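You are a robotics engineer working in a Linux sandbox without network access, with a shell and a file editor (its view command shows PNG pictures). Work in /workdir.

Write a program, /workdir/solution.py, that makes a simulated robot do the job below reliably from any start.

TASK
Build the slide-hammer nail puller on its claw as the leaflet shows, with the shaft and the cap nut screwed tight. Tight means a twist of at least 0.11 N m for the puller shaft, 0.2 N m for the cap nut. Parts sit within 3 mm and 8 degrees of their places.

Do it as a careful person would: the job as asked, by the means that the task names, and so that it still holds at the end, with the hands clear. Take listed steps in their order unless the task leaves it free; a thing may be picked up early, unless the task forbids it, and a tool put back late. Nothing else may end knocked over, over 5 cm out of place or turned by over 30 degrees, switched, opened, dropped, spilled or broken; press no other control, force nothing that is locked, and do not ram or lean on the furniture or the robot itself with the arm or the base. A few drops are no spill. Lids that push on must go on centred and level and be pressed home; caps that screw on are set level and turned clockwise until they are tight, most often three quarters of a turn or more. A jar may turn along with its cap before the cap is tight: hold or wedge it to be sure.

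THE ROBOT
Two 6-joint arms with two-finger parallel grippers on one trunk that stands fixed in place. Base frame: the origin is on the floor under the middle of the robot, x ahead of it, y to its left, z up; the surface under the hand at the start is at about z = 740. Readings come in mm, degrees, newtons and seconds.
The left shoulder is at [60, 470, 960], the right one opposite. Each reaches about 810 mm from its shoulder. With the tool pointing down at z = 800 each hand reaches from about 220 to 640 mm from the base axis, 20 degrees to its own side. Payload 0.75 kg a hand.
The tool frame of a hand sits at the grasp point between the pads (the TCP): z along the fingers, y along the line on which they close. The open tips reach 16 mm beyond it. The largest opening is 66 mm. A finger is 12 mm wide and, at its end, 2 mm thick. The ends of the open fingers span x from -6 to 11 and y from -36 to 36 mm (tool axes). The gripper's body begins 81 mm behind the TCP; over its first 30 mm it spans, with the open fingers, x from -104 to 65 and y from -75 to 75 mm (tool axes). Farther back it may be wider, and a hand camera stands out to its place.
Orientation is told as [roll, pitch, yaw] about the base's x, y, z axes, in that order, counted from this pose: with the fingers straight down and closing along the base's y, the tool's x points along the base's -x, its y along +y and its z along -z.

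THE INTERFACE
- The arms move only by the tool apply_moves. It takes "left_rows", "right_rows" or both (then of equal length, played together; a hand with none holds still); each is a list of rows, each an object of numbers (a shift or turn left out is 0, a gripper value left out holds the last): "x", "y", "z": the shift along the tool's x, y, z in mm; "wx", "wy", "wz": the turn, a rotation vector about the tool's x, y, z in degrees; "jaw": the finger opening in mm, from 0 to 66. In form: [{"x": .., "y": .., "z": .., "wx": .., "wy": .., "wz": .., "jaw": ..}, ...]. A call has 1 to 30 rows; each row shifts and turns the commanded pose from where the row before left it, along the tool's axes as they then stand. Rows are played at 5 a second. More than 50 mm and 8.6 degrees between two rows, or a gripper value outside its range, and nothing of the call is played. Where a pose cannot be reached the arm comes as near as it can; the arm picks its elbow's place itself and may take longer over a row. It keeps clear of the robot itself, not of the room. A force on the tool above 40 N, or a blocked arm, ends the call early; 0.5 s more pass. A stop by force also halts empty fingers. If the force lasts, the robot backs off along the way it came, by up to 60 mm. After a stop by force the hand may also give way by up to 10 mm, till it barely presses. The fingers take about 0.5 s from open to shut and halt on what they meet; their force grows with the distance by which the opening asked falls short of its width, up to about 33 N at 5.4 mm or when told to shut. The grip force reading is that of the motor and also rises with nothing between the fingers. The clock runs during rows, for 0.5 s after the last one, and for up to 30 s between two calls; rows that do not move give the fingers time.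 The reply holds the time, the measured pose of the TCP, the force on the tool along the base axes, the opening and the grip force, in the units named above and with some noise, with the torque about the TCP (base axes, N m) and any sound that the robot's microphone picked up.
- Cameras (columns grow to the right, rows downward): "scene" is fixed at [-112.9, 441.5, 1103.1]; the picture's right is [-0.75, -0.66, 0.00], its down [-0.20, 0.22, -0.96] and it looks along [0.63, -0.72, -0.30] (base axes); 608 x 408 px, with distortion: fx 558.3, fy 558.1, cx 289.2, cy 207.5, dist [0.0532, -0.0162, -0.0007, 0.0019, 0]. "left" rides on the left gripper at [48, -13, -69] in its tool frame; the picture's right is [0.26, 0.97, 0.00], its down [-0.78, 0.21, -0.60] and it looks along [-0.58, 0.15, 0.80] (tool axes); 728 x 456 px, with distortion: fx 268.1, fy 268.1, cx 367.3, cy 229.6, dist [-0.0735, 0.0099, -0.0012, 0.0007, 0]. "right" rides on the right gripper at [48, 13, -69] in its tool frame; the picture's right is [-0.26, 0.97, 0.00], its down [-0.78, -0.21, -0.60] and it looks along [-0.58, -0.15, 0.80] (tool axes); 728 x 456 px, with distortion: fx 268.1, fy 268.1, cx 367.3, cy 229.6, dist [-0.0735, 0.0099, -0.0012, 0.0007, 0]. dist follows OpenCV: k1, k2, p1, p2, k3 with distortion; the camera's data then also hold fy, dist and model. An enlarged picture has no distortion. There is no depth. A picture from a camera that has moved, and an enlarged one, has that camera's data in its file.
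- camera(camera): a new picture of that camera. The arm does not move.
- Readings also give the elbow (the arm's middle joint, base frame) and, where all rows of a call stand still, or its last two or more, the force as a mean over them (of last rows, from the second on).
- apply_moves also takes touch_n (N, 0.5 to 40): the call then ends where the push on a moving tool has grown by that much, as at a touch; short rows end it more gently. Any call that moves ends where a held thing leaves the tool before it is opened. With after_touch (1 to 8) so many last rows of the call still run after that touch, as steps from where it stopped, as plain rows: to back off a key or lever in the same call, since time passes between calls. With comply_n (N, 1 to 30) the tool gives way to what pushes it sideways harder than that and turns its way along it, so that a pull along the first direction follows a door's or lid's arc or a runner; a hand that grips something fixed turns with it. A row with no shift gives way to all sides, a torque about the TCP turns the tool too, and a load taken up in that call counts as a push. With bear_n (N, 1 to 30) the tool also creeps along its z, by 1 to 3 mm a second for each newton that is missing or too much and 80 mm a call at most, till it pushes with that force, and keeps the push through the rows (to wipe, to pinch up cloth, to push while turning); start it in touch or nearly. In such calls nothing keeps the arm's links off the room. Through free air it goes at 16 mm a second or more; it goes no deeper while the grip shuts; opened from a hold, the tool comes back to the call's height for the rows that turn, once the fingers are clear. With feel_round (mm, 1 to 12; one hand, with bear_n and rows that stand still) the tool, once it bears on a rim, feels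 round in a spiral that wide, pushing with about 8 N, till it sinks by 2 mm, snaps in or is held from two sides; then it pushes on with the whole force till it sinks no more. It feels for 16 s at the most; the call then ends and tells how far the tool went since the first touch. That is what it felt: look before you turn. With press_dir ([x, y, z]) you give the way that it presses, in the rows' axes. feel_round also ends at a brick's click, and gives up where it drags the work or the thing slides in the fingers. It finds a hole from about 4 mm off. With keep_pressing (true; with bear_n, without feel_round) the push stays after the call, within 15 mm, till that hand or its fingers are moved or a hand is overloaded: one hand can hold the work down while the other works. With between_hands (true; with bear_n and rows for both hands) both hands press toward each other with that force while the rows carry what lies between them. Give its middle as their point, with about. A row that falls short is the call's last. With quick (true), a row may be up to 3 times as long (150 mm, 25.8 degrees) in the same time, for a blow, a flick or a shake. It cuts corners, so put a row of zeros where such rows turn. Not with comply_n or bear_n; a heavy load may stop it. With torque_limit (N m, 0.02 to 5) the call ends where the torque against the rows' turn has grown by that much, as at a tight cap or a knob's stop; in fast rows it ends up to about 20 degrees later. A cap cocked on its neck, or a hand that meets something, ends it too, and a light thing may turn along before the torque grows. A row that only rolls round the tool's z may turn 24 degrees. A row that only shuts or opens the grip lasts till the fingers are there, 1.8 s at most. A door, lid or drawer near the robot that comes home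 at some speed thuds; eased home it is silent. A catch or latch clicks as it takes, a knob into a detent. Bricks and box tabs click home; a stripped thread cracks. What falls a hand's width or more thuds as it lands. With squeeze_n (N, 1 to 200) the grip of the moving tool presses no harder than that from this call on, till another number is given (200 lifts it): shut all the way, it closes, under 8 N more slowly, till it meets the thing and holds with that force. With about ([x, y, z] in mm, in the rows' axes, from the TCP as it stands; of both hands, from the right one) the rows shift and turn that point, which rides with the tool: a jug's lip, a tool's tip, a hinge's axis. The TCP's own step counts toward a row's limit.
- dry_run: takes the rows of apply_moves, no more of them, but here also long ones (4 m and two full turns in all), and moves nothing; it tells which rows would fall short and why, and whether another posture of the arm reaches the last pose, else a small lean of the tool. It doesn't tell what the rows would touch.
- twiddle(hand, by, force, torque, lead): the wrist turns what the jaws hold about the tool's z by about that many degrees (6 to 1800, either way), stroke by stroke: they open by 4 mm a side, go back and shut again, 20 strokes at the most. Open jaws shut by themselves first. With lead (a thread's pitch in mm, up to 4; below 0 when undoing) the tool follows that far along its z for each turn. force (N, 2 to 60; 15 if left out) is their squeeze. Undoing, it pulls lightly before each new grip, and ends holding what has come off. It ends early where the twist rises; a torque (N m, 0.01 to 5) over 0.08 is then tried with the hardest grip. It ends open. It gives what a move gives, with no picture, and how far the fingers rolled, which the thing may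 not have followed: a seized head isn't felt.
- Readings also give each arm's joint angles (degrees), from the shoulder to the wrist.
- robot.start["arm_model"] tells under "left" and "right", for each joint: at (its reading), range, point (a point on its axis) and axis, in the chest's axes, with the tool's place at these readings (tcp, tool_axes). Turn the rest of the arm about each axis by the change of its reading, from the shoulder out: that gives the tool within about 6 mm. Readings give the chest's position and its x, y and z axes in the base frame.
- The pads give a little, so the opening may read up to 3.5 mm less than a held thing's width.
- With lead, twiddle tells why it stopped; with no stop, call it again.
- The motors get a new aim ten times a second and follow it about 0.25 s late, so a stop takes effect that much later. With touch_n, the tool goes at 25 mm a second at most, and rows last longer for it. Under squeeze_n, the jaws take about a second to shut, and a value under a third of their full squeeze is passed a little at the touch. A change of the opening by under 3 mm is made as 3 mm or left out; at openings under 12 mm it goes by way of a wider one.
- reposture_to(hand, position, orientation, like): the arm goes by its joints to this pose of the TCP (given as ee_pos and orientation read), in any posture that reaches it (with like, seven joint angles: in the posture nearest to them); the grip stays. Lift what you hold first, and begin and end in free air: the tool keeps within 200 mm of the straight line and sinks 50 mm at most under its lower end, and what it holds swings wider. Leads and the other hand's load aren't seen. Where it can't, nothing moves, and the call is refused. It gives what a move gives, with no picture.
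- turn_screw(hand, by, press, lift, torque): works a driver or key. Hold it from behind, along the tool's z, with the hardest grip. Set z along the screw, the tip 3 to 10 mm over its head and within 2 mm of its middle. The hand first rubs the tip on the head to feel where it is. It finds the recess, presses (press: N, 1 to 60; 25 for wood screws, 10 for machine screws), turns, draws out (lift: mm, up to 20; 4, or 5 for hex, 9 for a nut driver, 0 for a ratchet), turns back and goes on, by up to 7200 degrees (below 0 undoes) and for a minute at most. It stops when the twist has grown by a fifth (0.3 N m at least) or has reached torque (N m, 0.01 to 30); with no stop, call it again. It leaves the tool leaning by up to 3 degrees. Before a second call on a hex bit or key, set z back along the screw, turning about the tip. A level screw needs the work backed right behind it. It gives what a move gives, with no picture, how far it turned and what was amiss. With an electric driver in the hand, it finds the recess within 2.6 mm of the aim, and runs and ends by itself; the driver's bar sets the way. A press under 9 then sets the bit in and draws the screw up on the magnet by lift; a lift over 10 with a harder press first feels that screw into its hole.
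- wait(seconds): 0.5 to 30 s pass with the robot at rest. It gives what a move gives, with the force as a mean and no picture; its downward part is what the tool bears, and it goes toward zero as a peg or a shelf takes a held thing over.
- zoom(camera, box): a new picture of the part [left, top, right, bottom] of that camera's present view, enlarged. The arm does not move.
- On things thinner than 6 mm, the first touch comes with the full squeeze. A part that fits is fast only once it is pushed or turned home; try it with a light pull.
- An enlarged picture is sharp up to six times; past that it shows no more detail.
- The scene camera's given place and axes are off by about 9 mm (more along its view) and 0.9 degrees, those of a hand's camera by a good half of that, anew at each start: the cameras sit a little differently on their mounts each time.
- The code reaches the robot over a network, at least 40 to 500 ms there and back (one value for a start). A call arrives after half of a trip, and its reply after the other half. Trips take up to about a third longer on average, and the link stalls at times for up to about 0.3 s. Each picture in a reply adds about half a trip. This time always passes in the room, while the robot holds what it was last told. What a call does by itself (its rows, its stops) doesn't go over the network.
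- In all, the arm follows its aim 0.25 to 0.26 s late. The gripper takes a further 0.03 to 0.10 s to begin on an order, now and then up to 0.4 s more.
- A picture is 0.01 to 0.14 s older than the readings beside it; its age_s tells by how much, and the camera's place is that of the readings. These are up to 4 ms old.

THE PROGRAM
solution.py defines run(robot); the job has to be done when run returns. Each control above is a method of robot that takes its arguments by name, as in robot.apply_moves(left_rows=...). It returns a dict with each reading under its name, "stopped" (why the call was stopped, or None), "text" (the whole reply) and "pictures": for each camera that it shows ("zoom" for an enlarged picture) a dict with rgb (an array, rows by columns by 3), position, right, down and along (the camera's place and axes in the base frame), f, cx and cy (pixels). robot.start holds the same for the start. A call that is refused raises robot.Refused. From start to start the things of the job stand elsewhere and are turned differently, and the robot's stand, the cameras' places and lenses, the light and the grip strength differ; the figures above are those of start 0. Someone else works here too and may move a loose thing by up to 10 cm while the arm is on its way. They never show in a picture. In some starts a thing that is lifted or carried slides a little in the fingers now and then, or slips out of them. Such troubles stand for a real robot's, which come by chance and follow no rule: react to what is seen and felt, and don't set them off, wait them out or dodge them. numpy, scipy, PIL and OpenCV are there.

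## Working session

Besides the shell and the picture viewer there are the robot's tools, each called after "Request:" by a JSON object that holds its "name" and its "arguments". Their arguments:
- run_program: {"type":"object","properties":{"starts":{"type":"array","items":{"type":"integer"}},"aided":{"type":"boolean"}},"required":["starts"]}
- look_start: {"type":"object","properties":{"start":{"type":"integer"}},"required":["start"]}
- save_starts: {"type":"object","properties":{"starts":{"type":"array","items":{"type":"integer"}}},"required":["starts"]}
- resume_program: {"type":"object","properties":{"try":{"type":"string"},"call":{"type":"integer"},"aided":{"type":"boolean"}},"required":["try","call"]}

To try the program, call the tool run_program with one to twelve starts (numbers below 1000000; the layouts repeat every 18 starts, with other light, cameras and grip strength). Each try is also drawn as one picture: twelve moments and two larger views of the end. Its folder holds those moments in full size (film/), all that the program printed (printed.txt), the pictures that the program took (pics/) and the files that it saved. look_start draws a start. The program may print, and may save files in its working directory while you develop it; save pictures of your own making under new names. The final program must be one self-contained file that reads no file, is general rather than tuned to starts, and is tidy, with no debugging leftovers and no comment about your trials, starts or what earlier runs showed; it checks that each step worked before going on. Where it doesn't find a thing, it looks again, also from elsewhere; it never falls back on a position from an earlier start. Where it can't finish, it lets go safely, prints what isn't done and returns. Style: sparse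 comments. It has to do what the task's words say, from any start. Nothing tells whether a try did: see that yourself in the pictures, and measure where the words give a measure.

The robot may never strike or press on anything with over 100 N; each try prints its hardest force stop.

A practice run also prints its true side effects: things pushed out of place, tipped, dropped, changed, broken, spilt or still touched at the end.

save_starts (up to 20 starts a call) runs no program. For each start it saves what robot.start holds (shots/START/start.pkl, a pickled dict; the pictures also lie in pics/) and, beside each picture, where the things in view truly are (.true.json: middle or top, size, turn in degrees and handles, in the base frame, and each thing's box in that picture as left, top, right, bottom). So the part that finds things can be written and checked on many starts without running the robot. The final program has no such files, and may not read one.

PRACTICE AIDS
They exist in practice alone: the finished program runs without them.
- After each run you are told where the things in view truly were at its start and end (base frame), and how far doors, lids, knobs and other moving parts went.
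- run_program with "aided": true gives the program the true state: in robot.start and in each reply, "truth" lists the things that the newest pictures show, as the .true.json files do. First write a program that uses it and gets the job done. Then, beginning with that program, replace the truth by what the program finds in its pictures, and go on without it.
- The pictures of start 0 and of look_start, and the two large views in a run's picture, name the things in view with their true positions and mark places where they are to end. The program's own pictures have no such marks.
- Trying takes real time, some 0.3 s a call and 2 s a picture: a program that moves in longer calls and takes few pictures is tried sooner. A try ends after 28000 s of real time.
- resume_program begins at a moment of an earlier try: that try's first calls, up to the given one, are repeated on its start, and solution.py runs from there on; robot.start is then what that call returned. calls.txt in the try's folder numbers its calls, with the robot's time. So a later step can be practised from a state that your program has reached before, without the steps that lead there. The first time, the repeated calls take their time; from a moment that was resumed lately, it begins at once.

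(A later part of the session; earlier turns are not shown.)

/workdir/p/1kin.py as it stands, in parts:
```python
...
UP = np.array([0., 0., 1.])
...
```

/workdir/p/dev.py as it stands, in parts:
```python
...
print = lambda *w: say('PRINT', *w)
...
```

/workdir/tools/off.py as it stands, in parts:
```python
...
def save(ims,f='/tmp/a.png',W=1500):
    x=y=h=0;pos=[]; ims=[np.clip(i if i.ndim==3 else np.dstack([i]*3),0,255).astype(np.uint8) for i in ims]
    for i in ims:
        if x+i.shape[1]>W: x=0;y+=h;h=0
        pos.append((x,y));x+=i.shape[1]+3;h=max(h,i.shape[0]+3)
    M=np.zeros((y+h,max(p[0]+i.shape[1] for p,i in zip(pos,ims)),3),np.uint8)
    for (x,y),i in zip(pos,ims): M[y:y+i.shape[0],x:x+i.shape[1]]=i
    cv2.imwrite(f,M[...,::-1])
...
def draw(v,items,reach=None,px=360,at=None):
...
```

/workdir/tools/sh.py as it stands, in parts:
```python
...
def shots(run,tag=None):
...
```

```bash
cd /workdir && ls -la runs/025_start21 | head -20; ls -la --time-style=full-iso runs/025_start21/log.txt runs/025_start22/log.txt; cat runs/025_start21/printed.txt; cat tools/mock.py | head -80
```

```text
total 1632
drwxr-xr-x  4 agent agent    4096 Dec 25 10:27 .
drwxr-xr-x 68 agent agent    4096 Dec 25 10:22 ..
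-rw-r--r--  1 agent agent     933 Jan  1  1970 calls.txt
drwxr-xr-x  2 agent agent    4096 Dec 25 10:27 film
-rw-r--r--  1 agent agent 1551832 Jan  1  1970 film.png
-rw-r--r--  1 agent agent    1291 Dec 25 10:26 log.txt
drwxr-xr-x  2 agent agent    4096 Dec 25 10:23 pics
-rw-r--r--  1 agent agent       0 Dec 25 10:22 printed.txt
-rw-r--r--  1 agent agent   92000 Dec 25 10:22 solution.py
-rw-r--r-- 1 agent agent  1291 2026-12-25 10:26:04.327481564 +0000 runs/025_start21/log.txt
-rw-r--r-- 1 agent agent 38812 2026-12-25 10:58:44.120394977 +0000 runs/025_start22/log.txt
exec(open('/workdir/tools/off.py').read())
class Mock:
    class Refused(Exception): pass
    def __init__(s,start): s.start=start; s.t=0
def follow(self,path,jaw=None,hold=1,**o):
    path=np.array(path); assert np.isfinite(path).all(); rb=self.robot
    rb.t+=0.2*(len(path)+hold)+0.8; self.goal=self.q=path[-1].copy()
    if jaw is not None:
        self.jaw=jaw; P=rb.part; rb.hexn=0
        self.reply[self.name+'_opening']=jaw or ((16.7 if self.pose()[0][2]<800 and P in [j.shaft] and P.upright() else 12) if P is j.shaft else 2*P.radius-1)
    elif self.jaw==0 and 16<self.reply[self.name+'_opening']<18: self.reply[self.name+'_opening']+=.3
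    self.reply['time']=rb.t
Arm.follow=follow; Arm.resync0=Arm.resync
def note(*a): pass
def hook(*a): pass
def shot(*a): pass
def say(*a):
    if a[0]=='ROUTE': print(' R',round(a[2]),a[3].round(),a[4:],end=';')
    if a[0] in ('mount','reach','TROUBLE'): print(' ',*[round(float(w),1) if isinstance(w,float) else w for w in a][:7],end=';')
def confirm(s,arm,part): print(' |',part.name[:5],arm.name[0],round(np.arccos(-arm.pose()[1][2,2])/DEG),end='')
Job.confirm=confirm; Arm.zoom=lambda *a:None; Job.check_seat=lambda s,a,p:None; Way.twist=lambda w:(0.5 if w.arm.jaw==0 and j.height(w.arm.robot.part)<j.seat(w.arm.robot.part)+.01 else 0)
m0=Job.pick
def pick(s,w,p): s.arms[0].robot.part=p; m0(s,w,p)
Job.pick=pick; fit0=fit; cal0=calibrate
for k in map(int,sys.argv[1:]):
    arms,views=load(k); rb=Mock(arms[0].robot.start); j=Job(rb); j.arms=arms; fit=fit0; calibrate=lambda *a:arms[0].X
    for a in arms: a.robot=rb; a.reply=dict(a.reply); a.goal=a.q=HOME.copy()
    t=time.time(); j.photograph=lambda s:views; j.survey(); print('\nSTART',k,'survey',round(time.time()-t),j.stud.origin); t=time.time()
    pickle.dump(j.room.heights,open(f'/tmp/h{k}.pkl','wb'))
    fit=lambda prof,v,o,a,*r,**kw:(o,a,.7); j.survey=lambda:0
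    j.run(); print('\n robot',round(rb.t),'cpu',round(time.time()-t))
```

```bash
cd /workdir && grep -v ' way ' runs/025_start27/log.txt | sed -n '/STATE.*cap nut/,$p' | cut -c1-230 | head -50
```

```text
988 STATE 640 cap nut
998 confirm 34 cap nut share 0.66 moved [-0.8  0.7  0.6] lean [-0.  0. -0.]
1007 picked cap nut right F [-0.2 -0.4  4.3] T [-0.08, -0.03, -0.02] o 27.4  [('cap nut', [357.0, 16.0, 750.0], -179.0, 1, [740.0, 760.0])]
1009 mount cap nut right 32.0 [ 0.  0. 15.] 1 36.2
1020 post 0.49 [ 3.3 -5.9 -1.1] [  2.7  -4.3 230.5]
1022 align 35 cap nut share 0.7 moved [-0.1  0.5  0.4] lean [ 0.5 -0.9  0. ]
1026 threaded [  4.6  -5.1 233. ] cap nut right F [4.9 3.8 3.5] T [-0.01, 0.09, 0.1] o 27.4  [('cap nut', [455.0, -157.0, 1011.0], 125.0, 1, [1001.0, 1021.0])]
1031 post 0.47 [ 1.5 -2.2  0.2] [  4.2  -6.4 230.7]
1034 align 36 cap nut share 0.68 moved [ 0.3  0.1 -0.2] lean [-0.8  0.1  0. ]
1039 threaded [  5.6  -6.7 232.3] cap nut right F [1.5 0.2 6.7] T [0.06, 0.03, 0.08] o 27.4  [('cap nut', [456.0, -158.0, 1011.0], 125.0, 2, [1000.0, 1021.0])]
1045 post 0.5 [-0.6  1.1 -0. ] [  3.6  -5.3 230.6]
1047 align 37 cap nut share 0.7 moved [-0.1 -0.  -0.1] lean [-0.4  0.2  0. ]
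1053 threaded [  4.1  -5.9 232.4] cap nut right F [4.4 3.5 5.4] T [0.0, 0.11, 0.05] o 27.4  [('cap nut', [455.0, -158.0, 1011.0], 125.0, 2, [1000.0, 1021.0])]
1059 post 0.43 [-0.1 -0.2 -0.3] [  3.5  -5.5 230.3]
1061 align 38 cap nut share 0.72 moved [-0.2 -0.2  0.1] lean [ 0.2  0.7 -0. ]
1065 threaded [  7.1  -4.9 232.5] cap nut right F [3.2 1.7 7.9] T [-0.03, 0.14, 0.06] o 27.4  [('cap nut', [458.0, -157.0, 1011.0], 125.0, 2, [1000.0, 1022.0])]
1071 post 0.48 [0.3 0.6 0.4] [  3.9  -4.9 230.7]
1073 align 39 cap nut share 0.68 moved [ 0.2  0.2 -0.1] lean [ 0.8 -0.4 -0. ]
1077 threaded [  6.1  -4.7 232.6] cap nut right F [2.3 1.1 7.2] T [-0.05, 0.12, 0.04] o 27.4  [('cap nut', [457.0, -156.0, 1011.0], 125.0, 1, [1001.0, 1021.0])]
1082 post 0.5 [ 0.   0.1 -0.1] [  3.9  -4.9 230.6]
1085 align 40 cap nut share 0.63 moved [ 0.4  0.3 -0.3] lean [-0.5 -1.2 -0. ]
1089 threaded [  6.5  -4.3 232.4] cap nut right F [3.2 1.  7.5] T [-0.02, 0.11, 0.07] o 27.4  [('cap nut', [457.0, -156.0, 1011.0], 125.0, 2, [1000.0, 1022.0])]
1094 post 0.48 [-0.1 -0.4 -0.2] [  3.8  -5.3 230.4]
1096 align 41 cap nut share 0.69 moved [-0.3 -0.3  0.1] lean [ 0.7  0.9 -0. ]
1101 threaded [  6.1  -4.2 232.7] cap nut right F [1.9 0.2 7.4] T [-0.03, 0.11, 0.04] o 27.4  [('cap nut', [456.0, -156.0, 1011.0], 125.0, 1, [1001.0, 1021.0])]
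1103 PRINT Trying again: the cap nut does not go on.
1122 confirm 42 cap nut share 0.63 moved [-0.1 -0.7  0.4] lean [-0.  0. -0.]
1139 search 43 cap nut share 0 moved None lean [ 0. -0.  0.]
1139 spots [('cap nut', [361.0, 14.0], 0.82)]
1148 resting [0.58, 0.54, 0.22, 0.22, 0.25, 0.28, 0.24, 0.2, 0.21, 0.25, 0.24, 0.27, 0.21, 0.21, 0.26, 0.25, 0.25, 0.24, 0.23, 0.24, 0.25, 0.25, 0.25, 0.26, 0.23, 0.22, 0.26, 0.35]
1160 resting 44 cap nut share 0.58 moved None lean [ 0. -0.  0.]
1171 confirm 45 cap nut share 0.65 moved [-1.1 -0.1  0.5] lean [-0.  0.  0.]
1179 picked cap nut right F [ 0.9 -0.2  3.8] T [-0.05, -0.05, 0.01] o 27.4  [('cap nut', [358.0, 16.0, 750.0], -179.0, 0, [740.0, 760.0])]
1181 mount cap nut right 32.0 [ 0.  0. 15.] 1 36.3
1192 post 0.53 [-0.1  0.1  0.2] [  3.7  -5.2 230.5]
1194 align 46 cap nut share 0.67 moved [ 0.5  0.6 -0.2] lean [ 0.1  1.  -0. ]
1199 threaded [  3.6  -5.4 232.3] cap nut right F [4.3 2.6 3.5] T [-0.03, 0.09, 0.05] o 27.4  [('cap nut', [454.0, -157.0, 1011.0], 125.0, 2, [1000.0, 1021.0])]
1205 post 0.5 [0.3 0.1 0.2] [  4.   -5.1 230.7]
1208 align 47 cap nut share 0.71 moved [0.1 0.2 0.3] lean [-0.7 -1.  -0. ]
1213 threaded [  5.1  -4.2 232.2] cap nut right F [3.4 1.1 6.3] T [-0.01, 0.09, 0.07] o 27.4  [('cap nut', [456.0, -156.0, 1011.0], 125.0, 2, [1000.0, 1021.0])]
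1219 post 0.49 [ 0.1  0.2 -0.3] [  4.1  -4.9 230.4]
1221 align 48 cap nut share 0.66 moved [ 0.2  0.2 -0.1] lean [ 0.2 -0.9 -0. ]
1226 threaded [  6.3  -4.5 232.6] cap nut right F [3.1 1.5 5.6] T [-0.01, 0.08, 0.07] o 27.4  [('cap nut', [457.0, -156.0, 1011.0], 125.0, 2, [1000.0, 1022.0])]
1231 post 0.46 [0.1 0.1 0.2] [  4.3  -4.8 230.7]
1233 align 49 cap nut share 0.68 moved [-0. -0. -0.] lean [ 0.1  0.5 -0. ]
1237 threaded [  6.3  -4.8 232.4] cap nut right F [2.5 0.5 7.5] T [-0.03, 0.11, 0.07] o 27.4  [('cap nut', [457.0, -157.0, 1011.0], 125.0, 2, [1000.0, 1022.0])]
1242 post 0.51 [-0.1 -0.2 -0.4] [  4.1  -4.9 230.3]
1244 align 50 cap nut share 0.7 moved [-0.3 -0.3  0.1] lean [0.  0.5 0. ]
1249 threaded [  5.9  -4.8 232.6] cap nut right F [2.8 0.2 7.3] T [0.02, 0.09, 0.05] o 27.4  [('cap nut', [456.0, -157.0, 1011.0], 126.0, 2, [1000.0, 1021.0])]
1254 post 0.52 [-0.2  0.1  0.6] [  3.9  -4.8 230.9]
```

```bash
cd /workdir && cat tools/sh.py tools/off.py; grep -E ' post ' runs/025_start27/log.txt | head -16 | cut -c1-100; for s in 19 20 22 23 28 29 31 35; do echo == $s; sed -n '/STATE.*cap nut/,$p' runs/025_start$s/log.txt | grep -E ' post |threaded' | cut -c1-90; done
```

```text
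exec(open('/workdir/tools/off.py').read())
P=kit()
def shots(run,tag=None):
    for f in sorted(glob.glob(f'/workdir/runs/{run}/shot*.pkl')):
        d=pickle.load(open(f,'rb'))
        if tag and d['tag']!=tag: continue
        d['f']=f[14:-4]; vs=[]
        for w in d['views']:
            v=View.__new__(View); v.__dict__.update(w); v.rgb=cv2.imdecode(w['png'],1); v.free=cv2.imdecode(w['free'],0); v.size=np.array(v.rgb.shape[1::-1]); v.fields={}; vs.append(v)
        d['views']=vs
        a=Arm.__new__(Arm); a.pose=lambda d=d:d['pose']; a.get=lambda w,d=d:d['opening']; d['hides']=a.hides; d['P']=P[d['part']]
        ref=d['fit'][0]+d['fit'][1]*d['P'].height/2
        T=[t for t in d['truth'] or [] if t['name']==d['P'].name]
        d['T']=min(T,key=lambda t:norm(t['centre']-ref)) if T else None
        yield d
import glob,json,time,sys,pickle
exec(''.join(open(f).read() for f in sorted(glob.glob('/workdir/p/[0-9]*.py'))+['/workdir/p/dev.py']))
del print; say=print
def truth(k):
    T={}
    for f in glob.glob(f'/workdir/shots/{k%18}/pics/*.true.json'):
        d=json.load(open(f))
        for t in (d if isinstance(d,list) else d.get('things',d)): T[(t['name'],tuple(t.get('centre',t.get('middle'))))]=1
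    return [(n,np.array(c)) for n,c in sorted(T)]
class Rb: pass
def load(k,cal=True):
    f=sorted(glob.glob(f'/workdir/runs/*_start{k}/survey.pkl'))[-1]; start,out=pickle.load(open(f,'rb')); rb=Rb(); rb.start=start
    arms=[Arm(rb,h) for h in('left','right')]; A={a.name:a for a in arms}; views=[]
    for h,r,pic in out: A[h].reply=r; A[h].note_mount(View(pic))
    for h,r,pic in out: A[h].reply=r; views.append(A[h].adopt(View(pic)))
    for a in arms: a.free=mask_fingers([v for v in views if v.arm is a])
    for v in views: v.free=v.arm.free
    c=f'/tmp/cal{k}.pkl'
    if cal=='new' or not glob.glob(c):
        X=calibrate(arms,views); pickle.dump(([a.errors for a in arms],[(v.p,v.R) for v in views],X),open(c,'wb'))
    E,PR,arms[0].X=pickle.load(open(c,'rb'))
    for a,e in zip(arms,E): a.errors=e
    for v,(p,R) in zip(views,PR): v.p,v.R=p,R
    return arms,views
def save(ims,f='/tmp/a.png',W=1500):
    x=y=h=0;pos=[]; ims=[np.clip(i if i.ndim==3 else np.dstack([i]*3),0,255).astype(np.uint8) for i in ims]
    for i in ims:
        if x+i.shape[1]>W: x=0;y+=h;h=0
        pos.append((x,y));x+=i.shape[1]+3;h=max(h,i.shape[0]+3)
    M=np.zeros((y+h,max(p[0]+i.shape[1] for p,i in zip(pos,ims)),3),np.uint8)
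    for (x,y),i in zip(pos,ims): M[y:y+i.shape[0],x:x+i.shape[1]]=i
    cv2.imwrite(f,M[...,::-1])
ALL=[0,1,3,5,7,9,11,13,15,16]

def draw(v,items,reach=None,px=360,at=None):
    im=v.rgb; x0=y0=0; sc=1
    if reach:
        c=v.project(at); d=reach*v.focal[0]/norm(at-v.p); sc=px/(2*d); x0,y0=c-d
        im=cv2.warpAffine(im,np.array([[sc,0,-x0*sc],[0,sc,-y0*sc]]),(px,px),flags=cv2.INTER_CUBIC)
    im=np.ascontiguousarray((255*(im/255.)**.7).astype(np.uint8))
    for (prof,o,a),col in zip(items,[(0,255,0),(255,0,255),(0,200,255)]):
        R=frame(a); X,T,w=outline(prof,(v.p-o)@R)
        for u in (v.project(o+X@R.T)-[x0,y0])*sc: cv2.circle(im,(int(u[0]*16),int(u[1]*16)),12,col,-1,cv2.LINE_AA,4)
    return im
199 post 0.53 [ 0.4 -0.5  1.5] [ 0.4 -0.5 13.5]
211 post 0.52 [-0.3  0.2 -1.7] [-0.3  0.2 10.3]
502 post 0.58 [-0.7  2.1 -0.1] [ -0.7   2.1 230.9]
574 post 0.59 [ 0.4 -0.8 -0.1] [ -0.3   1.3 230.9]
664 post 0.57 [-0.1 -0.2  0.1] [ -0.5   1.1 230.9]
729 post 0.62 [ 0.2  0.1 -0.3] [ -0.3   1.2 230.6]
780 post 0.51 [-0.2  0.3  0.1] [ -0.4   1.5 230.7]
831 post 0.56 [-0.1 -0.   0.4] [ -0.5   1.4 231.1]
880 post 0.53 [-0.2  0.1  0.3] [ -0.7   1.5 231.5]
923 post 0.54 [ 0.  -0.  -0.5] [ -0.7   1.5 230.9]
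972 post 0.57 [0.1 0.2 0.7] [ -0.6   1.7 231.7]
1020 post 0.49 [ 3.3 -5.9 -1.1] [  2.7  -4.3 230.5]
1031 post 0.47 [ 1.5 -2.2  0.2] [  4.2  -6.4 230.7]
1045 post 0.5 [-0.6  1.1 -0. ] [  3.6  -5.3 230.6]
1059 post 0.43 [-0.1 -0.2 -0.3] [  3.5  -5.5 230.3]
1071 post 0.48 [0.3 0.6 0.4] [  3.9  -4.9 230.7]
== 19
1101 post 0.35 [ 0.3  0.1 -1.7] [ -1.3   1.3 228.5]
1110 threaded [ -0.3   1.9 231.1] cap nut right F [5.1 2.3 6.5] T [0.06, 0.27, 0.06] o 27.
1116 post 0.35 [-1.2 -1.2  0.1] [ -2.5   0.1 228.5]
1125 threaded [ -2.8   0.8 231.1] cap nut right F [5.3 5.2 3.8] T [0.09, 0.27, 0.03] o 26.
1131 post 0.29 [ 4.  -1.1  1.3] [  1.5  -1.  229.8]
1140 threaded [  1.1   1.2 229.3] cap nut right F [5.3 5.2 2.9] T [0.04, 0.07, 0.03] o 26.
== 20
961 post 0.45 [ 0.1 -0.5  1.4] [ -0.4   1.  231.2]
968 threaded [  0.7   2.1 228.6] cap nut right F [2.3 0.5 7.8] T [-0.09, 0.17, 0.03] o 27.
== 22
920 post 0.37 [ 0.2 -0.1  0.5] [ -0.5  -0.1 230. ]
926 threaded [  0.5   0.5 229.3] cap nut right F [3.1 2.  7.3] T [-0.08, 0.2, 0.04] o 26.5
== 23
989 post 0.33 [-0.7 -0.4  0.2] [ -1.2  -0.  229.9]
996 threaded [ -0.7   0.6 229.8] cap nut right F [3.8 3.2 4.5] T [-0.03, 0.18, 0.01] o 26.
== 28
1345 post 0.41 [-2.6 -1.6 -0.9] [ -3.6  -1.1 229.1]
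1353 post 0.29 [-4.3 -3.8 -0.1] [ -7.9  -4.9 229.1]
1363 threaded [ -7.1  -4.5 231.6] cap nut right F [ 0.5 -0.1  8.4] T [0.02, -0.08, 0.08] o
1370 post 0.24 [-2.6 -2.2  0. ] [-10.5  -7.1 229.1]
1379 post 0.43 [-2.5  9.   2.3] [-10.4   4.1 231.3]
1387 post 0.42 [ 9.3 -3.3 -1.6] [ -1.    0.8 229.7]
1396 threaded [ -0.5   1.  229. ] cap nut right F [3.7 2.2 2.9] T [0.14, 0.07, 0.05] o 27.
== 29
1144 post 0.37 [-3.4 -1.9 -0.4] [ -4.3  -1.1 229.6]
1153 threaded [ -3.    0.3 232.4] cap nut right F [3.3 2.1 6.9] T [-0.03, 0.0, 0.08] o 27.
1160 post 0.36 [3.  1.8 0.6] [ -1.3   0.7 230.2]
1169 threaded [  1.3   1.3 229.2] cap nut right F [2.5 2.3 7.6] T [-0.09, 0.26, 0.11] o 27
== 31
991 post 0.37 [ 4.4 -5.6 -0.8] [  5.   -4.2 228.9]
998 post 0.34 [ 3.9 -5.   3.8] [  8.9  -9.2 232.7]
1005 post 0.36 [-3.4  4.1 -3.5] [  5.5  -5.1 229.2]
1013 post 0.41 [-6.   5.2 -0. ] [ -0.5   0.1 229.2]
1019 threaded [  0.4   0.7 230.6] cap nut right F [3.9 3.7 5.9] T [-0.17, 0.07, 0.09] o 26
== 35
1139 post 0.5 [ 0.1 -0.3  1.2] [ -0.7   1.2 230.7]
1149 threaded [ -0.1   1.8 228.9] cap nut right F [0.4 0.  5. ] T [0.09, 0.23, 0.05] o 26.
```

```bash
cd /workdir && cat > /tmp/t1.py <<'E'
exec(open('/workdir/tools/sh.py').read())
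ims=[]
for s in (27,28,31,19):
    D=[d for d in shots(f'025_start{s}','align')]
    d=[d for d in D if d['part']==10][0]
    o,a,_=d['fit']
    for v in d['views']:
        ims.append(draw(v,[(d['P'].profile,o,a)],reach=40,px=370,at=o-5*UP))
save(ims)
E
python /tmp/t1.py
```

```text
(no output)
```

View /tmp/a.png

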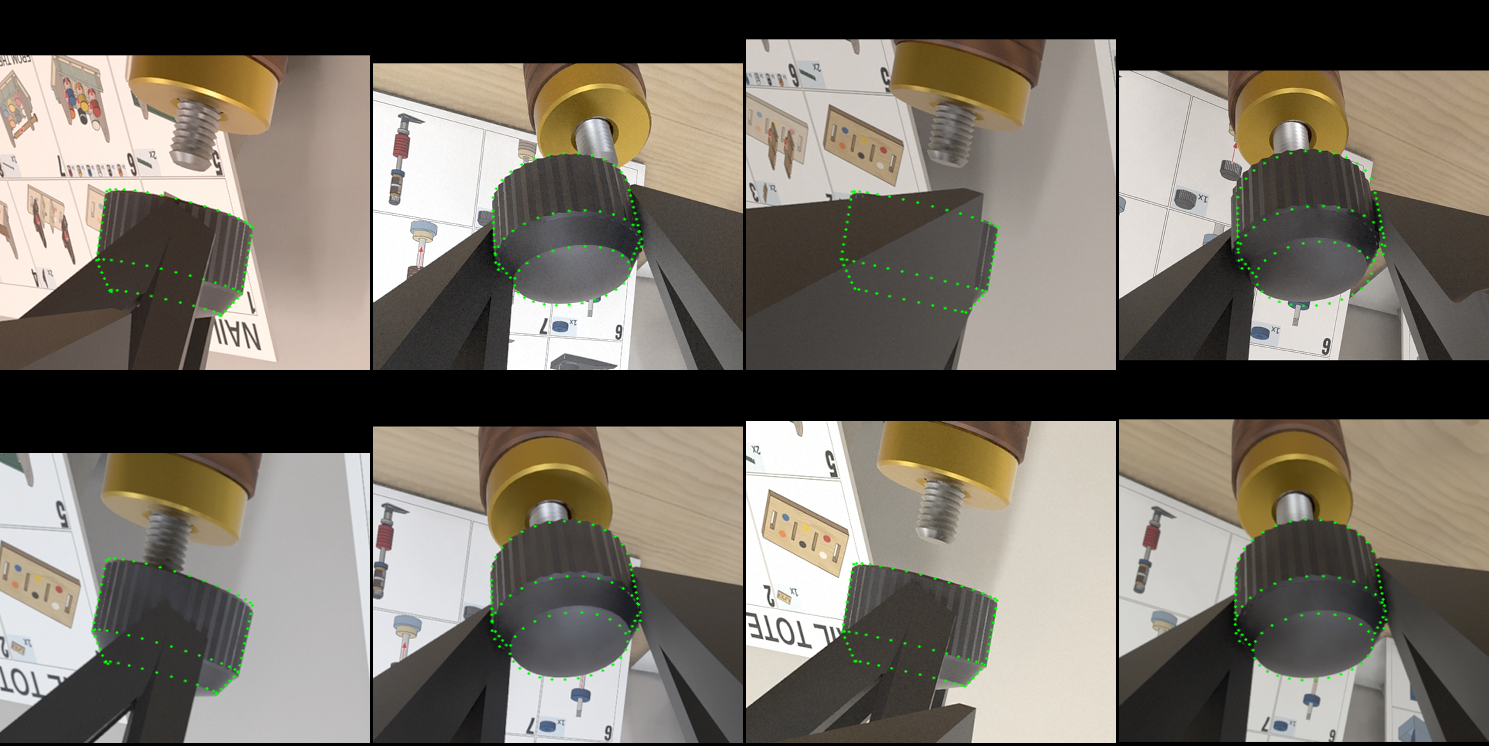

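```bash
cd /workdir && echo 28; grep -v ' way ' runs/025_start28/log.txt | awk '$1>820 && $1<1100' | grep -E 'post|align|PRINT|mount|picked' | cut -c1-170 | head -24; echo 32; grep -v ' way ' runs/025_start32/log.txt | awk '$1>215 && $1<470' | cut -c1-250 | head -30
```

```text
28
856 picked brass ferrule right F [-1.2 -0.2  1.8] T [0.05, -0.07, 0.0] o 25.0  [('brass fer', [278.0, -317.0, 745.0], 154.0, 0, [740.0, 749.0])]
857 mount brass ferrule right 40.0 [ 0.  0. 15.] 1 36.2
867 post 0.43 [-0.3 -0.1  0.1] [ -1.    0.4 229.3]
870 align 23 brass ferrule share 0.64 moved [0.3 1.  0.6] lean [-0.4 -0.3  0. ]
915 picked leather grip left F [-0.4 -0.5  1.6] T [0.0, 0.06, -0.05] o 26.4  [('leather g', [548.0, -27.0, 750.0], -158.0, 0, [740.0, 760.0])]
917 mount leather grip left 312.0 [ -0.  -0. -15.] 1 33.3
933 post 0.61 [ 0.8  0.3 -0.1] [ -0.2   0.7 229.2]
936 align 26 leather grip share 0.47 moved [ 3.1 -2.4 -0. ] lean [-0.1 -0.3 -0. ]
942 post 0.55 [ 0.1  0.3 -0.2] [ -0.1   0.9 229. ]
945 align 27 leather grip share 0.38 moved [ 1.1 -3.8 -0.7] lean [ 2.4  1.  -0.1]
951 post 0.54 [ 0.1 -0.   0.5] [ -0.    0.9 229.6]
955 align 28 leather grip share 0.48 moved [-2.   4.7  1. ] lean [-2.  -0.5 -0. ]
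960 post 0.56 [-0.1 -0.1 -0.6] [ -0.2   0.9 228.9]
964 align 29 leather grip share 0.39 moved [ 2.3 -3.4 -2.5] lean [ 1.4 -0.7 -0.1]
969 post 0.58 [0.1 0.4 0.4] [ -0.1   1.2 229.3]
973 align 30 leather grip share 0.46 moved [-2.8  4.1  2.4] lean [-0.9 -0.1 -0. ]
982 post 0.59 [-0.1 -0.1  0.1] [ -0.2   1.1 229.4]
985 align 31 leather grip share 0.42 moved [ 2.3 -3.3 -0.7] lean [-0.4  0.4  0. ]
990 post 0.58 [-0.1  0.   0. ] [ -0.3   1.1 229.4]
994 align 32 leather grip share 0.4 moved [ 1.2 -2.  -0.4] lean [0.3 0.6 0. ]
1003 PRINT Trying again: the leather grip does not go on.
1093 picked leather grip left F [ 1.3 -1.   2.5] T [0.04, 0.04, -0.01] o 26.2  [('leather g', [545.0, -20.0, 750.0], -161.0, 0, [740.0, 760.0])]
1095 mount leather grip left 312.0 [ -0.  -0. -15.] 1 33.5
32
225 stroke [6, 5, -2, 3, 5, 6] [ 0.8 -0.7  0.4] [-1.5  1.6 -0.7] puller shaft right F [-2.  -5.2  1.4] T [0.06, -0.06, 0.04] o 11.3  [('puller sh', [451.0, -99.0, 890.0], 118.0, 0, [774.0, 1005.0])]
241 stroke [5, 1, 0, 5, 8, 7] [-0.2 -0.4  1.1] [-1.1  1.3 -0.1] puller shaft right F [-2.7 -5.2  1.8] T [0.07, -0.04, 0.05] o 11.3  [('puller sh', [451.0, -99.0, 889.0], -18.0, 0, [774.0, 1005.0])]
257 stroke [6, 1, -3, 5, -1, 8] [ 1.1 -0.4  0.1] [-1.   1.3 -0.7] puller shaft right F [-2.7 -4.2  0.8] T [0.08, -0.07, 0.07] o 11.3  [('puller sh', [451.0, -99.0, 889.0], -155.0, 0, [773.0, 1004.0])]
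267 stroke [8] [ 1.  -1.  -0.4] [ 0.2 -1.3 -0.3] puller shaft right F [ 5.4  1.8 -2.4] T [0.1, -0.2, 0.06] o 11.2  [('puller sh', [451.0, -99.0, 889.0], -177.0, 0, [773.0, 1004.0])]
272 ROUTE right 12.98 [39.4 13. ] 2 9
275 flip right [ 24.2  26.8 108.8 -18.6  12.  -20.5] [ 561.2 -220.   866.4]
283 reach puller shaft right 1 50 138.69 48.69 [ -3.9  -2.6 -10.2]
302 friction [10. 10. 10. 11. 12. 13. 13.  5.  2.  2.  4.  4.  1.  1.  2.  3.  2.  4.]
325 stroke [-7, -2, 2, 0, -3, 0, -4, 4, 3, 5, 4, 7, 4, 3, 4, 0, 2, -3] [ 1.5 -0.5 -0.8] [-1.6  1.  -1.3] puller shaft right F [ 2.1  0.4 -2.4] T [-0.02, -0.04, 0.01] o 16.8  [('puller sh', [451.0, -97.0, 888.0], 78.0, 0, [773.0, 1004.0])]
350 stroke [1, 4, -1, 2, 0, 0, -8, 0, 5, 6, 2, 0, 2, 3, 7, 1, 0, 0] [ 0.8  0.4 -0.2] [-2.2  1.4 -0.4] puller shaft right F [ 1.3  1.1 -2. ] T [-0.04, 0.08, 0.04] o 19.2  [('puller sh', [450.0, -97.0, 888.0], -11.0, 0, [772.0, 1003.0])]
360 stroke [7, -1, 0, 2, 2] [ 1.   0.1 -0.1] [ 0.7 -0.5 -0.3] puller shaft right F [ 4.1  0.7 -3. ] T [0.18, -0.14, 0.13] o 16.8  [('puller sh', [451.0, -98.0, 888.0], -37.0, 1, [772.0, 1004.0])]
368 seated 5 puller shaft share 0.6 moved [-0.9  1.4 -0. ] lean [-0.  0. -0.]
368 sighted puller shaft 0.6 0.28 2.27
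368 PRINT Trying again: the puller shaft does not get tight.
385 seated 6 puller shaft share 0.46 moved [-1.   2.5  2. ] lean [-0.  0. -0.]
385 sighted puller shaft 0.46 0.28 2.05
390 flip right [ 50.2  22.8 117.3 -47.6 -12.   57.6] [ 375.6 -127.4  805.8]
396 reach puller shaft right -1 65 113.96 -26.04 [-2.6 -4.4 -9.4]
406 friction [6. 5. 5. 5. 5. 5.]
421 stroke [2, 0, -3, 0, -2, 0] [-0.  -0.1  0.5] [-0.1 -0.4 -0.3] puller shaft right F [-2.3 -5.2  1.5] T [0.13, -0.1, 0.02] o 11.3  [('puller sh', [450.0, -98.0, 887.0], -174.0, 0, [772.0, 1003.0])]
437 stroke [2, 1, 0, -1, 0, 5] [ 0.7 -0.3 -0.1] [-0.8 -0.2 -0.7] puller shaft right F [-1.5 -5.2  1. ] T [0.17, -0.15, 0.07] o 11.3  [('puller sh', [450.0, -98.0, 887.0], 50.0, 0, [772.0, 1003.0])]
453 stroke [0, 0, -3, 5, 1, 6] [ 1.2 -0.8  0.5] [-0.9 -0.8 -0.3] puller shaft right F [-1.  -3.9 -0.3] T [0.19, -0.18, 0.09] o 11.3  [('puller sh', [450.0, -98.0, 887.0], -86.0, 0, [771.0, 1002.0])]
469 stroke [1, 4, -5, 0, 0, 1] [ 0.3 -0.2  0.1] [ 0.2 -1.5 -0.3] puller shaft right F [-1.2 -6.1  0.5] T [0.1, -0.16, 0.04] o 11.3  [('puller sh', [450.0, -99.0, 886.0], 138.0, 0, [771.0, 1002.0])]
```

```bash
cd /workdir && echo 32; grep -v ' way ' runs/025_start32/log.txt | awk '$1>900 && $1<1010' | cut -c1-200 | head -20; for s in 23 25 29 31; do echo $s; grep -B6 -A1 'slipped' runs/025_start$s/log.txt | cut -c1-200; done
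```

```text
32
904 post 0.38 [0.  0.9 0. ] [  5.7  -5.  228.7]
906 align 25 brass ferrule share 0.53 moved [ 1.9 -1.9 -0.6] lean [ 0.2 -0.6 -0. ]
912 post 0.4 [ 1.2 -1.7 -0.4] [  6.9  -6.7 228.2]
914 align 26 brass ferrule share 0.52 moved [ 2.  -2.3 -0.6] lean [ 0.1  0.3 -0. ]
920 post 0.4 [ 0.3 -0.4  0.2] [  7.2  -7.1 228.4]
922 align 27 brass ferrule share 0.52 moved [-1.7  1.2  0.5] lean [-0.1  0.   0. ]
939 down [ 1.5 -0.7  1.1] brass ferrule right F [-0.1 -3.1  4.4] T [-0.1, 0.05, 0.0] o 24.8  [('brass fer', [451.0, -98.0, 932.0], -73.0, 3, [927.0, 938.0])]
945 seated 28 brass ferrule share 0.23 moved None lean [ 1.8 -1.8 -0.1]
945 sighted brass ferrule 0.23 0.39 1.06
965 seated 29 brass ferrule share 0.33 moved [-0.8  3.6  0.2] lean [-0.  0.  0.]
965 sighted brass ferrule 0.33 0.22 0.1
965 PRINT Trying again: the brass ferrule is not down in its place.
977 seated 30 brass ferrule share 0.3 moved [-0.4  3.3 -0.9] lean [-0. -0. -0.]
977 sighted brass ferrule 0.3 0.26 -1.05
989 search 31 brass ferrule share 0 moved None lean [-1.8  1.8  0.1]
989 spots []
1001 search 32 brass ferrule share 0 moved None lean [-1.8  1.8  0.1]
1001 spots []
23
149   way 7.0 [-0.4 -0.  -0.5] [-1.8  0.9  1.8] [-6.4 -7.5  2.2] 46.2
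150   way 3.5 [-0.3 -0.3  0.2] [-1.6  0.9  2. ] [-6.1 -7.6  3.4] 46.2
151   way 0.0 [-0.4 -0.2 -0.3] [-1.4  1.1  2. ] [-6.2 -7.3  2.8] 46.2
153 picked rubber buffer right F [-3.3 -3.6  2.1] T [-0.04, 0.11, -0.04] o 23.1  [('rubber bu', [437.0, 118.0, 745.0], 53.0, 0, [740.0, 750.0])]
155   way 39.5 [ 2.4 -0.2  0.3] [-1.2  1.2  2. ] [ 5.9  7.7 -4.2] 23.1
161 right arm stopped stopped in row 28 (right hand): the held thing left the tool; the commanded pose is now the measured one [ 381.9 -183.6  800.2]
161 PRINT Trying again: the rubber buffer slipped out of the fingers.
171 search 3 rubber buffer share 0 moved None lean [0. 0. 0.]
25
1072   way 3.5 [-1.   0.4 -1.1] [ 4.1  7.1 11. ] [-4.  -8.6  3.3] 45.1
1073   way 0.0 [-0.9  1.  -0.3] [ 4.7  6.9 11.5] [-5.5 -8.7  2.1] 45.1
1074 picked brass ferrule right F [-0.9 -3.1  2. ] T [0.01, -0.01, 0.08] o 24.6  [('brass fer', [462.0, 18.0, 745.0], -32.0, 0, [740.0, 749.0])]
1076   way 38.5 [-1.1  3.4 -1.8] [ 5.3  6.3 11.5] [ 4.1  7.7 -3.3] 24.6
1076 mount brass ferrule right 40.0 [ 0.  0. 15.] 1 36.0
1079 right arm stopped stopped in row 5 (right hand): the held thing left the tool; the commanded pose is now the measured one [400.9  -4.6 902.9]
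1079 PRINT Trying again: the brass ferrule slipped out of the fingers.
1091 search 35 brass ferrule share 0 moved None lean [0. 0. 0.]
29
466   way 3.5 [ 0.3 -0.4 -0.3] [4.4 1.2 6.6] [-1.4 -0.3  3.2] 50.2
467   way 0.0 [-1.3  0.7  0.1] [4.2 1.4 6.7] [-1.5  0.   2.3] 50.2
468 picked anvil ring right F [-0.4 -0.1  2.9] T [-0.03, 0.1, -0.04] o 28.3  [('anvil rin', [446.0, -269.0, 745.0], 59.0, 1, [741.0, 750.0])]
470   way 38.5 [ 0.8 -2.3 -2.1] [5.  1.  6.7] [ 3.   1.  -4.4] 29.4
470 mount anvil ring right 8.0 [ 0.  0. 11. 11. 26.] 1 28.5
471 right arm stopped stopped in row 1 (right hand): the held thing left the tool; the commanded pose is now the measured one [ 435.  -274.3  795.8]
471 PRINT Trying again: the anvil ring slipped out of the fingers.
473 flip right [ 21.9  21.9 124.4   4.7  12.  -25.4] [ 498.7 -297.2  821.3]
31
683   way 3.5 [-1.1  0.5 -1.2] [ 1.2  6.  10.9] [-2.6 -7.1  1.8] 46.0
684   way 0.0 [ 0.4 -0.3 -0.3] [ 1.9  5.6 11.4] [-3.4 -9.2  2.8] 46.0
685 picked brass ferrule right F [-2.1 -3.8  1.7] T [-0.05, 0.0, -0.01] o 24.5  [('brass fer', [377.0, 132.0, 745.0], -133.0, 0, [740.0, 749.0])]
687   way 38.5 [-4.1  0.5 -6.4] [ 1.7  5.8 11.4] [ 1.8  3.5 -3.5] 24.5
687 mount brass ferrule right 32.0 [ 0.  0. 15.] 1 35.9
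689 right arm stopped stopped in row 6 (right hand): the held thing left the tool; the commanded pose is now the measured one [409.9  26.2 966.5]
689 PRINT Trying again: the brass ferrule slipped out of the fingers.
705 search 19 brass ferrule share 0 moved None lean [0. 0. 0.]
```

```bash
cd /workdir && grep -v ' way ' runs/025_start32/log.txt | awk '$1>640 && $1<906' | grep -E 'post|align|mount' | cut -c1-120; cat > /tmp/t1.py <<'E'
exec(open('/workdir/tools/sh.py').read())
ims=[]
for s,ns in ((28,(26,27)),(32,(23,26))):
  for d in shots(f'025_start{s}','align'):
    if int(d['f'][-2:]) not in ns: continue
    o,a,_=d['fit']; print(d['f'],d['arm'],o,d['T']['centre'],d['guess'][0])
    for v in d['views']:
        ims.append(draw(v,[(d['P'].profile,o,a),(d['P'].profile,*d['guess'])],reach=40,px=370,at=o-5*UP))
save(ims)
E
python /tmp/t1.py
```

```text
643 post 0.55 [-0.2  0.5 -0.5] [ -0.2   1.5 230. ]
645 align 12 rubber buffer share 0.68 moved [ 1.6  0.5 -0.4] lean [ 0.2 -0.6  0. ]
709 mount sliding weight right 8.0 [ 0.  0. 11. 11. 26.] 1 26.7
725 post 0.61 [-0.1 -0.7 -0.2] [ -0.2   0.8 229.8]
727 align 15 sliding weight share 0.62 moved [0.4 0.2 0.2] lean [-0.4 -0.2  0. ]
787 mount stop collar right 32.0 [ 0.  0. 15.] 1 35.8
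798 post 0.42 [-0.2  0.5 -0.1] [ -0.5   1.3 229.7]
801 align 18 stop collar share 0.63 moved [ 0.7  0.7 -0.2] lean [-0.3 -0.3  0. ]
845 mount brass ferrule right 40.0 [ 0.  0. 15.] 1 35.9
856 post 0.4 [ 3.  -3.4 -0.5] [  2.6  -2.1 229.2]
859 align 21 brass ferrule share 0.6 moved [ 1.  -0.4  0.3] lean [ 0.3 -0.1 -0. ]
870 post 0.39 [ 1.8 -2.9 -0.2] [  4.4  -5.  229. ]
872 align 22 brass ferrule share 0.57 moved [ 0.9 -1.7 -0.7] lean [ 0.3 -0.6 -0. ]
882 post 0.4 [ 1.  -1.2 -0.3] [  5.4  -6.2 228.7]
884 align 23 brass ferrule share 0.58 moved [ 0.1 -0.3 -0.2] lean [ 2.  -1.4 -0.1]
895 post 0.4 [ 0.3  0.3 -0. ] [  5.7  -5.9 228.7]
898 align 24 brass ferrule share 0.52 moved [ 2.6 -1.9 -0.8] lean [ 0.4 -0.9 -0. ]
904 post 0.38 [0.  0.9 0. ] [  5.7  -5.  228.7]
025_start28/shot26 left [ 455.   -93.7 1009.7] [451.0, -102.0, 1018.0] [ 451.9  -91.3 1009.7]
025_start28/shot27 left [ 453.6  -94.3 1013.4] [449.0, -99.0, 1023.0] [ 452.5  -90.5 1014.1]
025_start32/shot23 right [ 454.3 -103.3 1009.5] [453.0, -103.0, 1014.0] [ 454.2 -103.  1009.7]
025_start32/shot26 right [ 458.9 -104.7 1007.9] [451.0, -99.0, 1014.0] [ 456.9 -102.5 1008.5]
```

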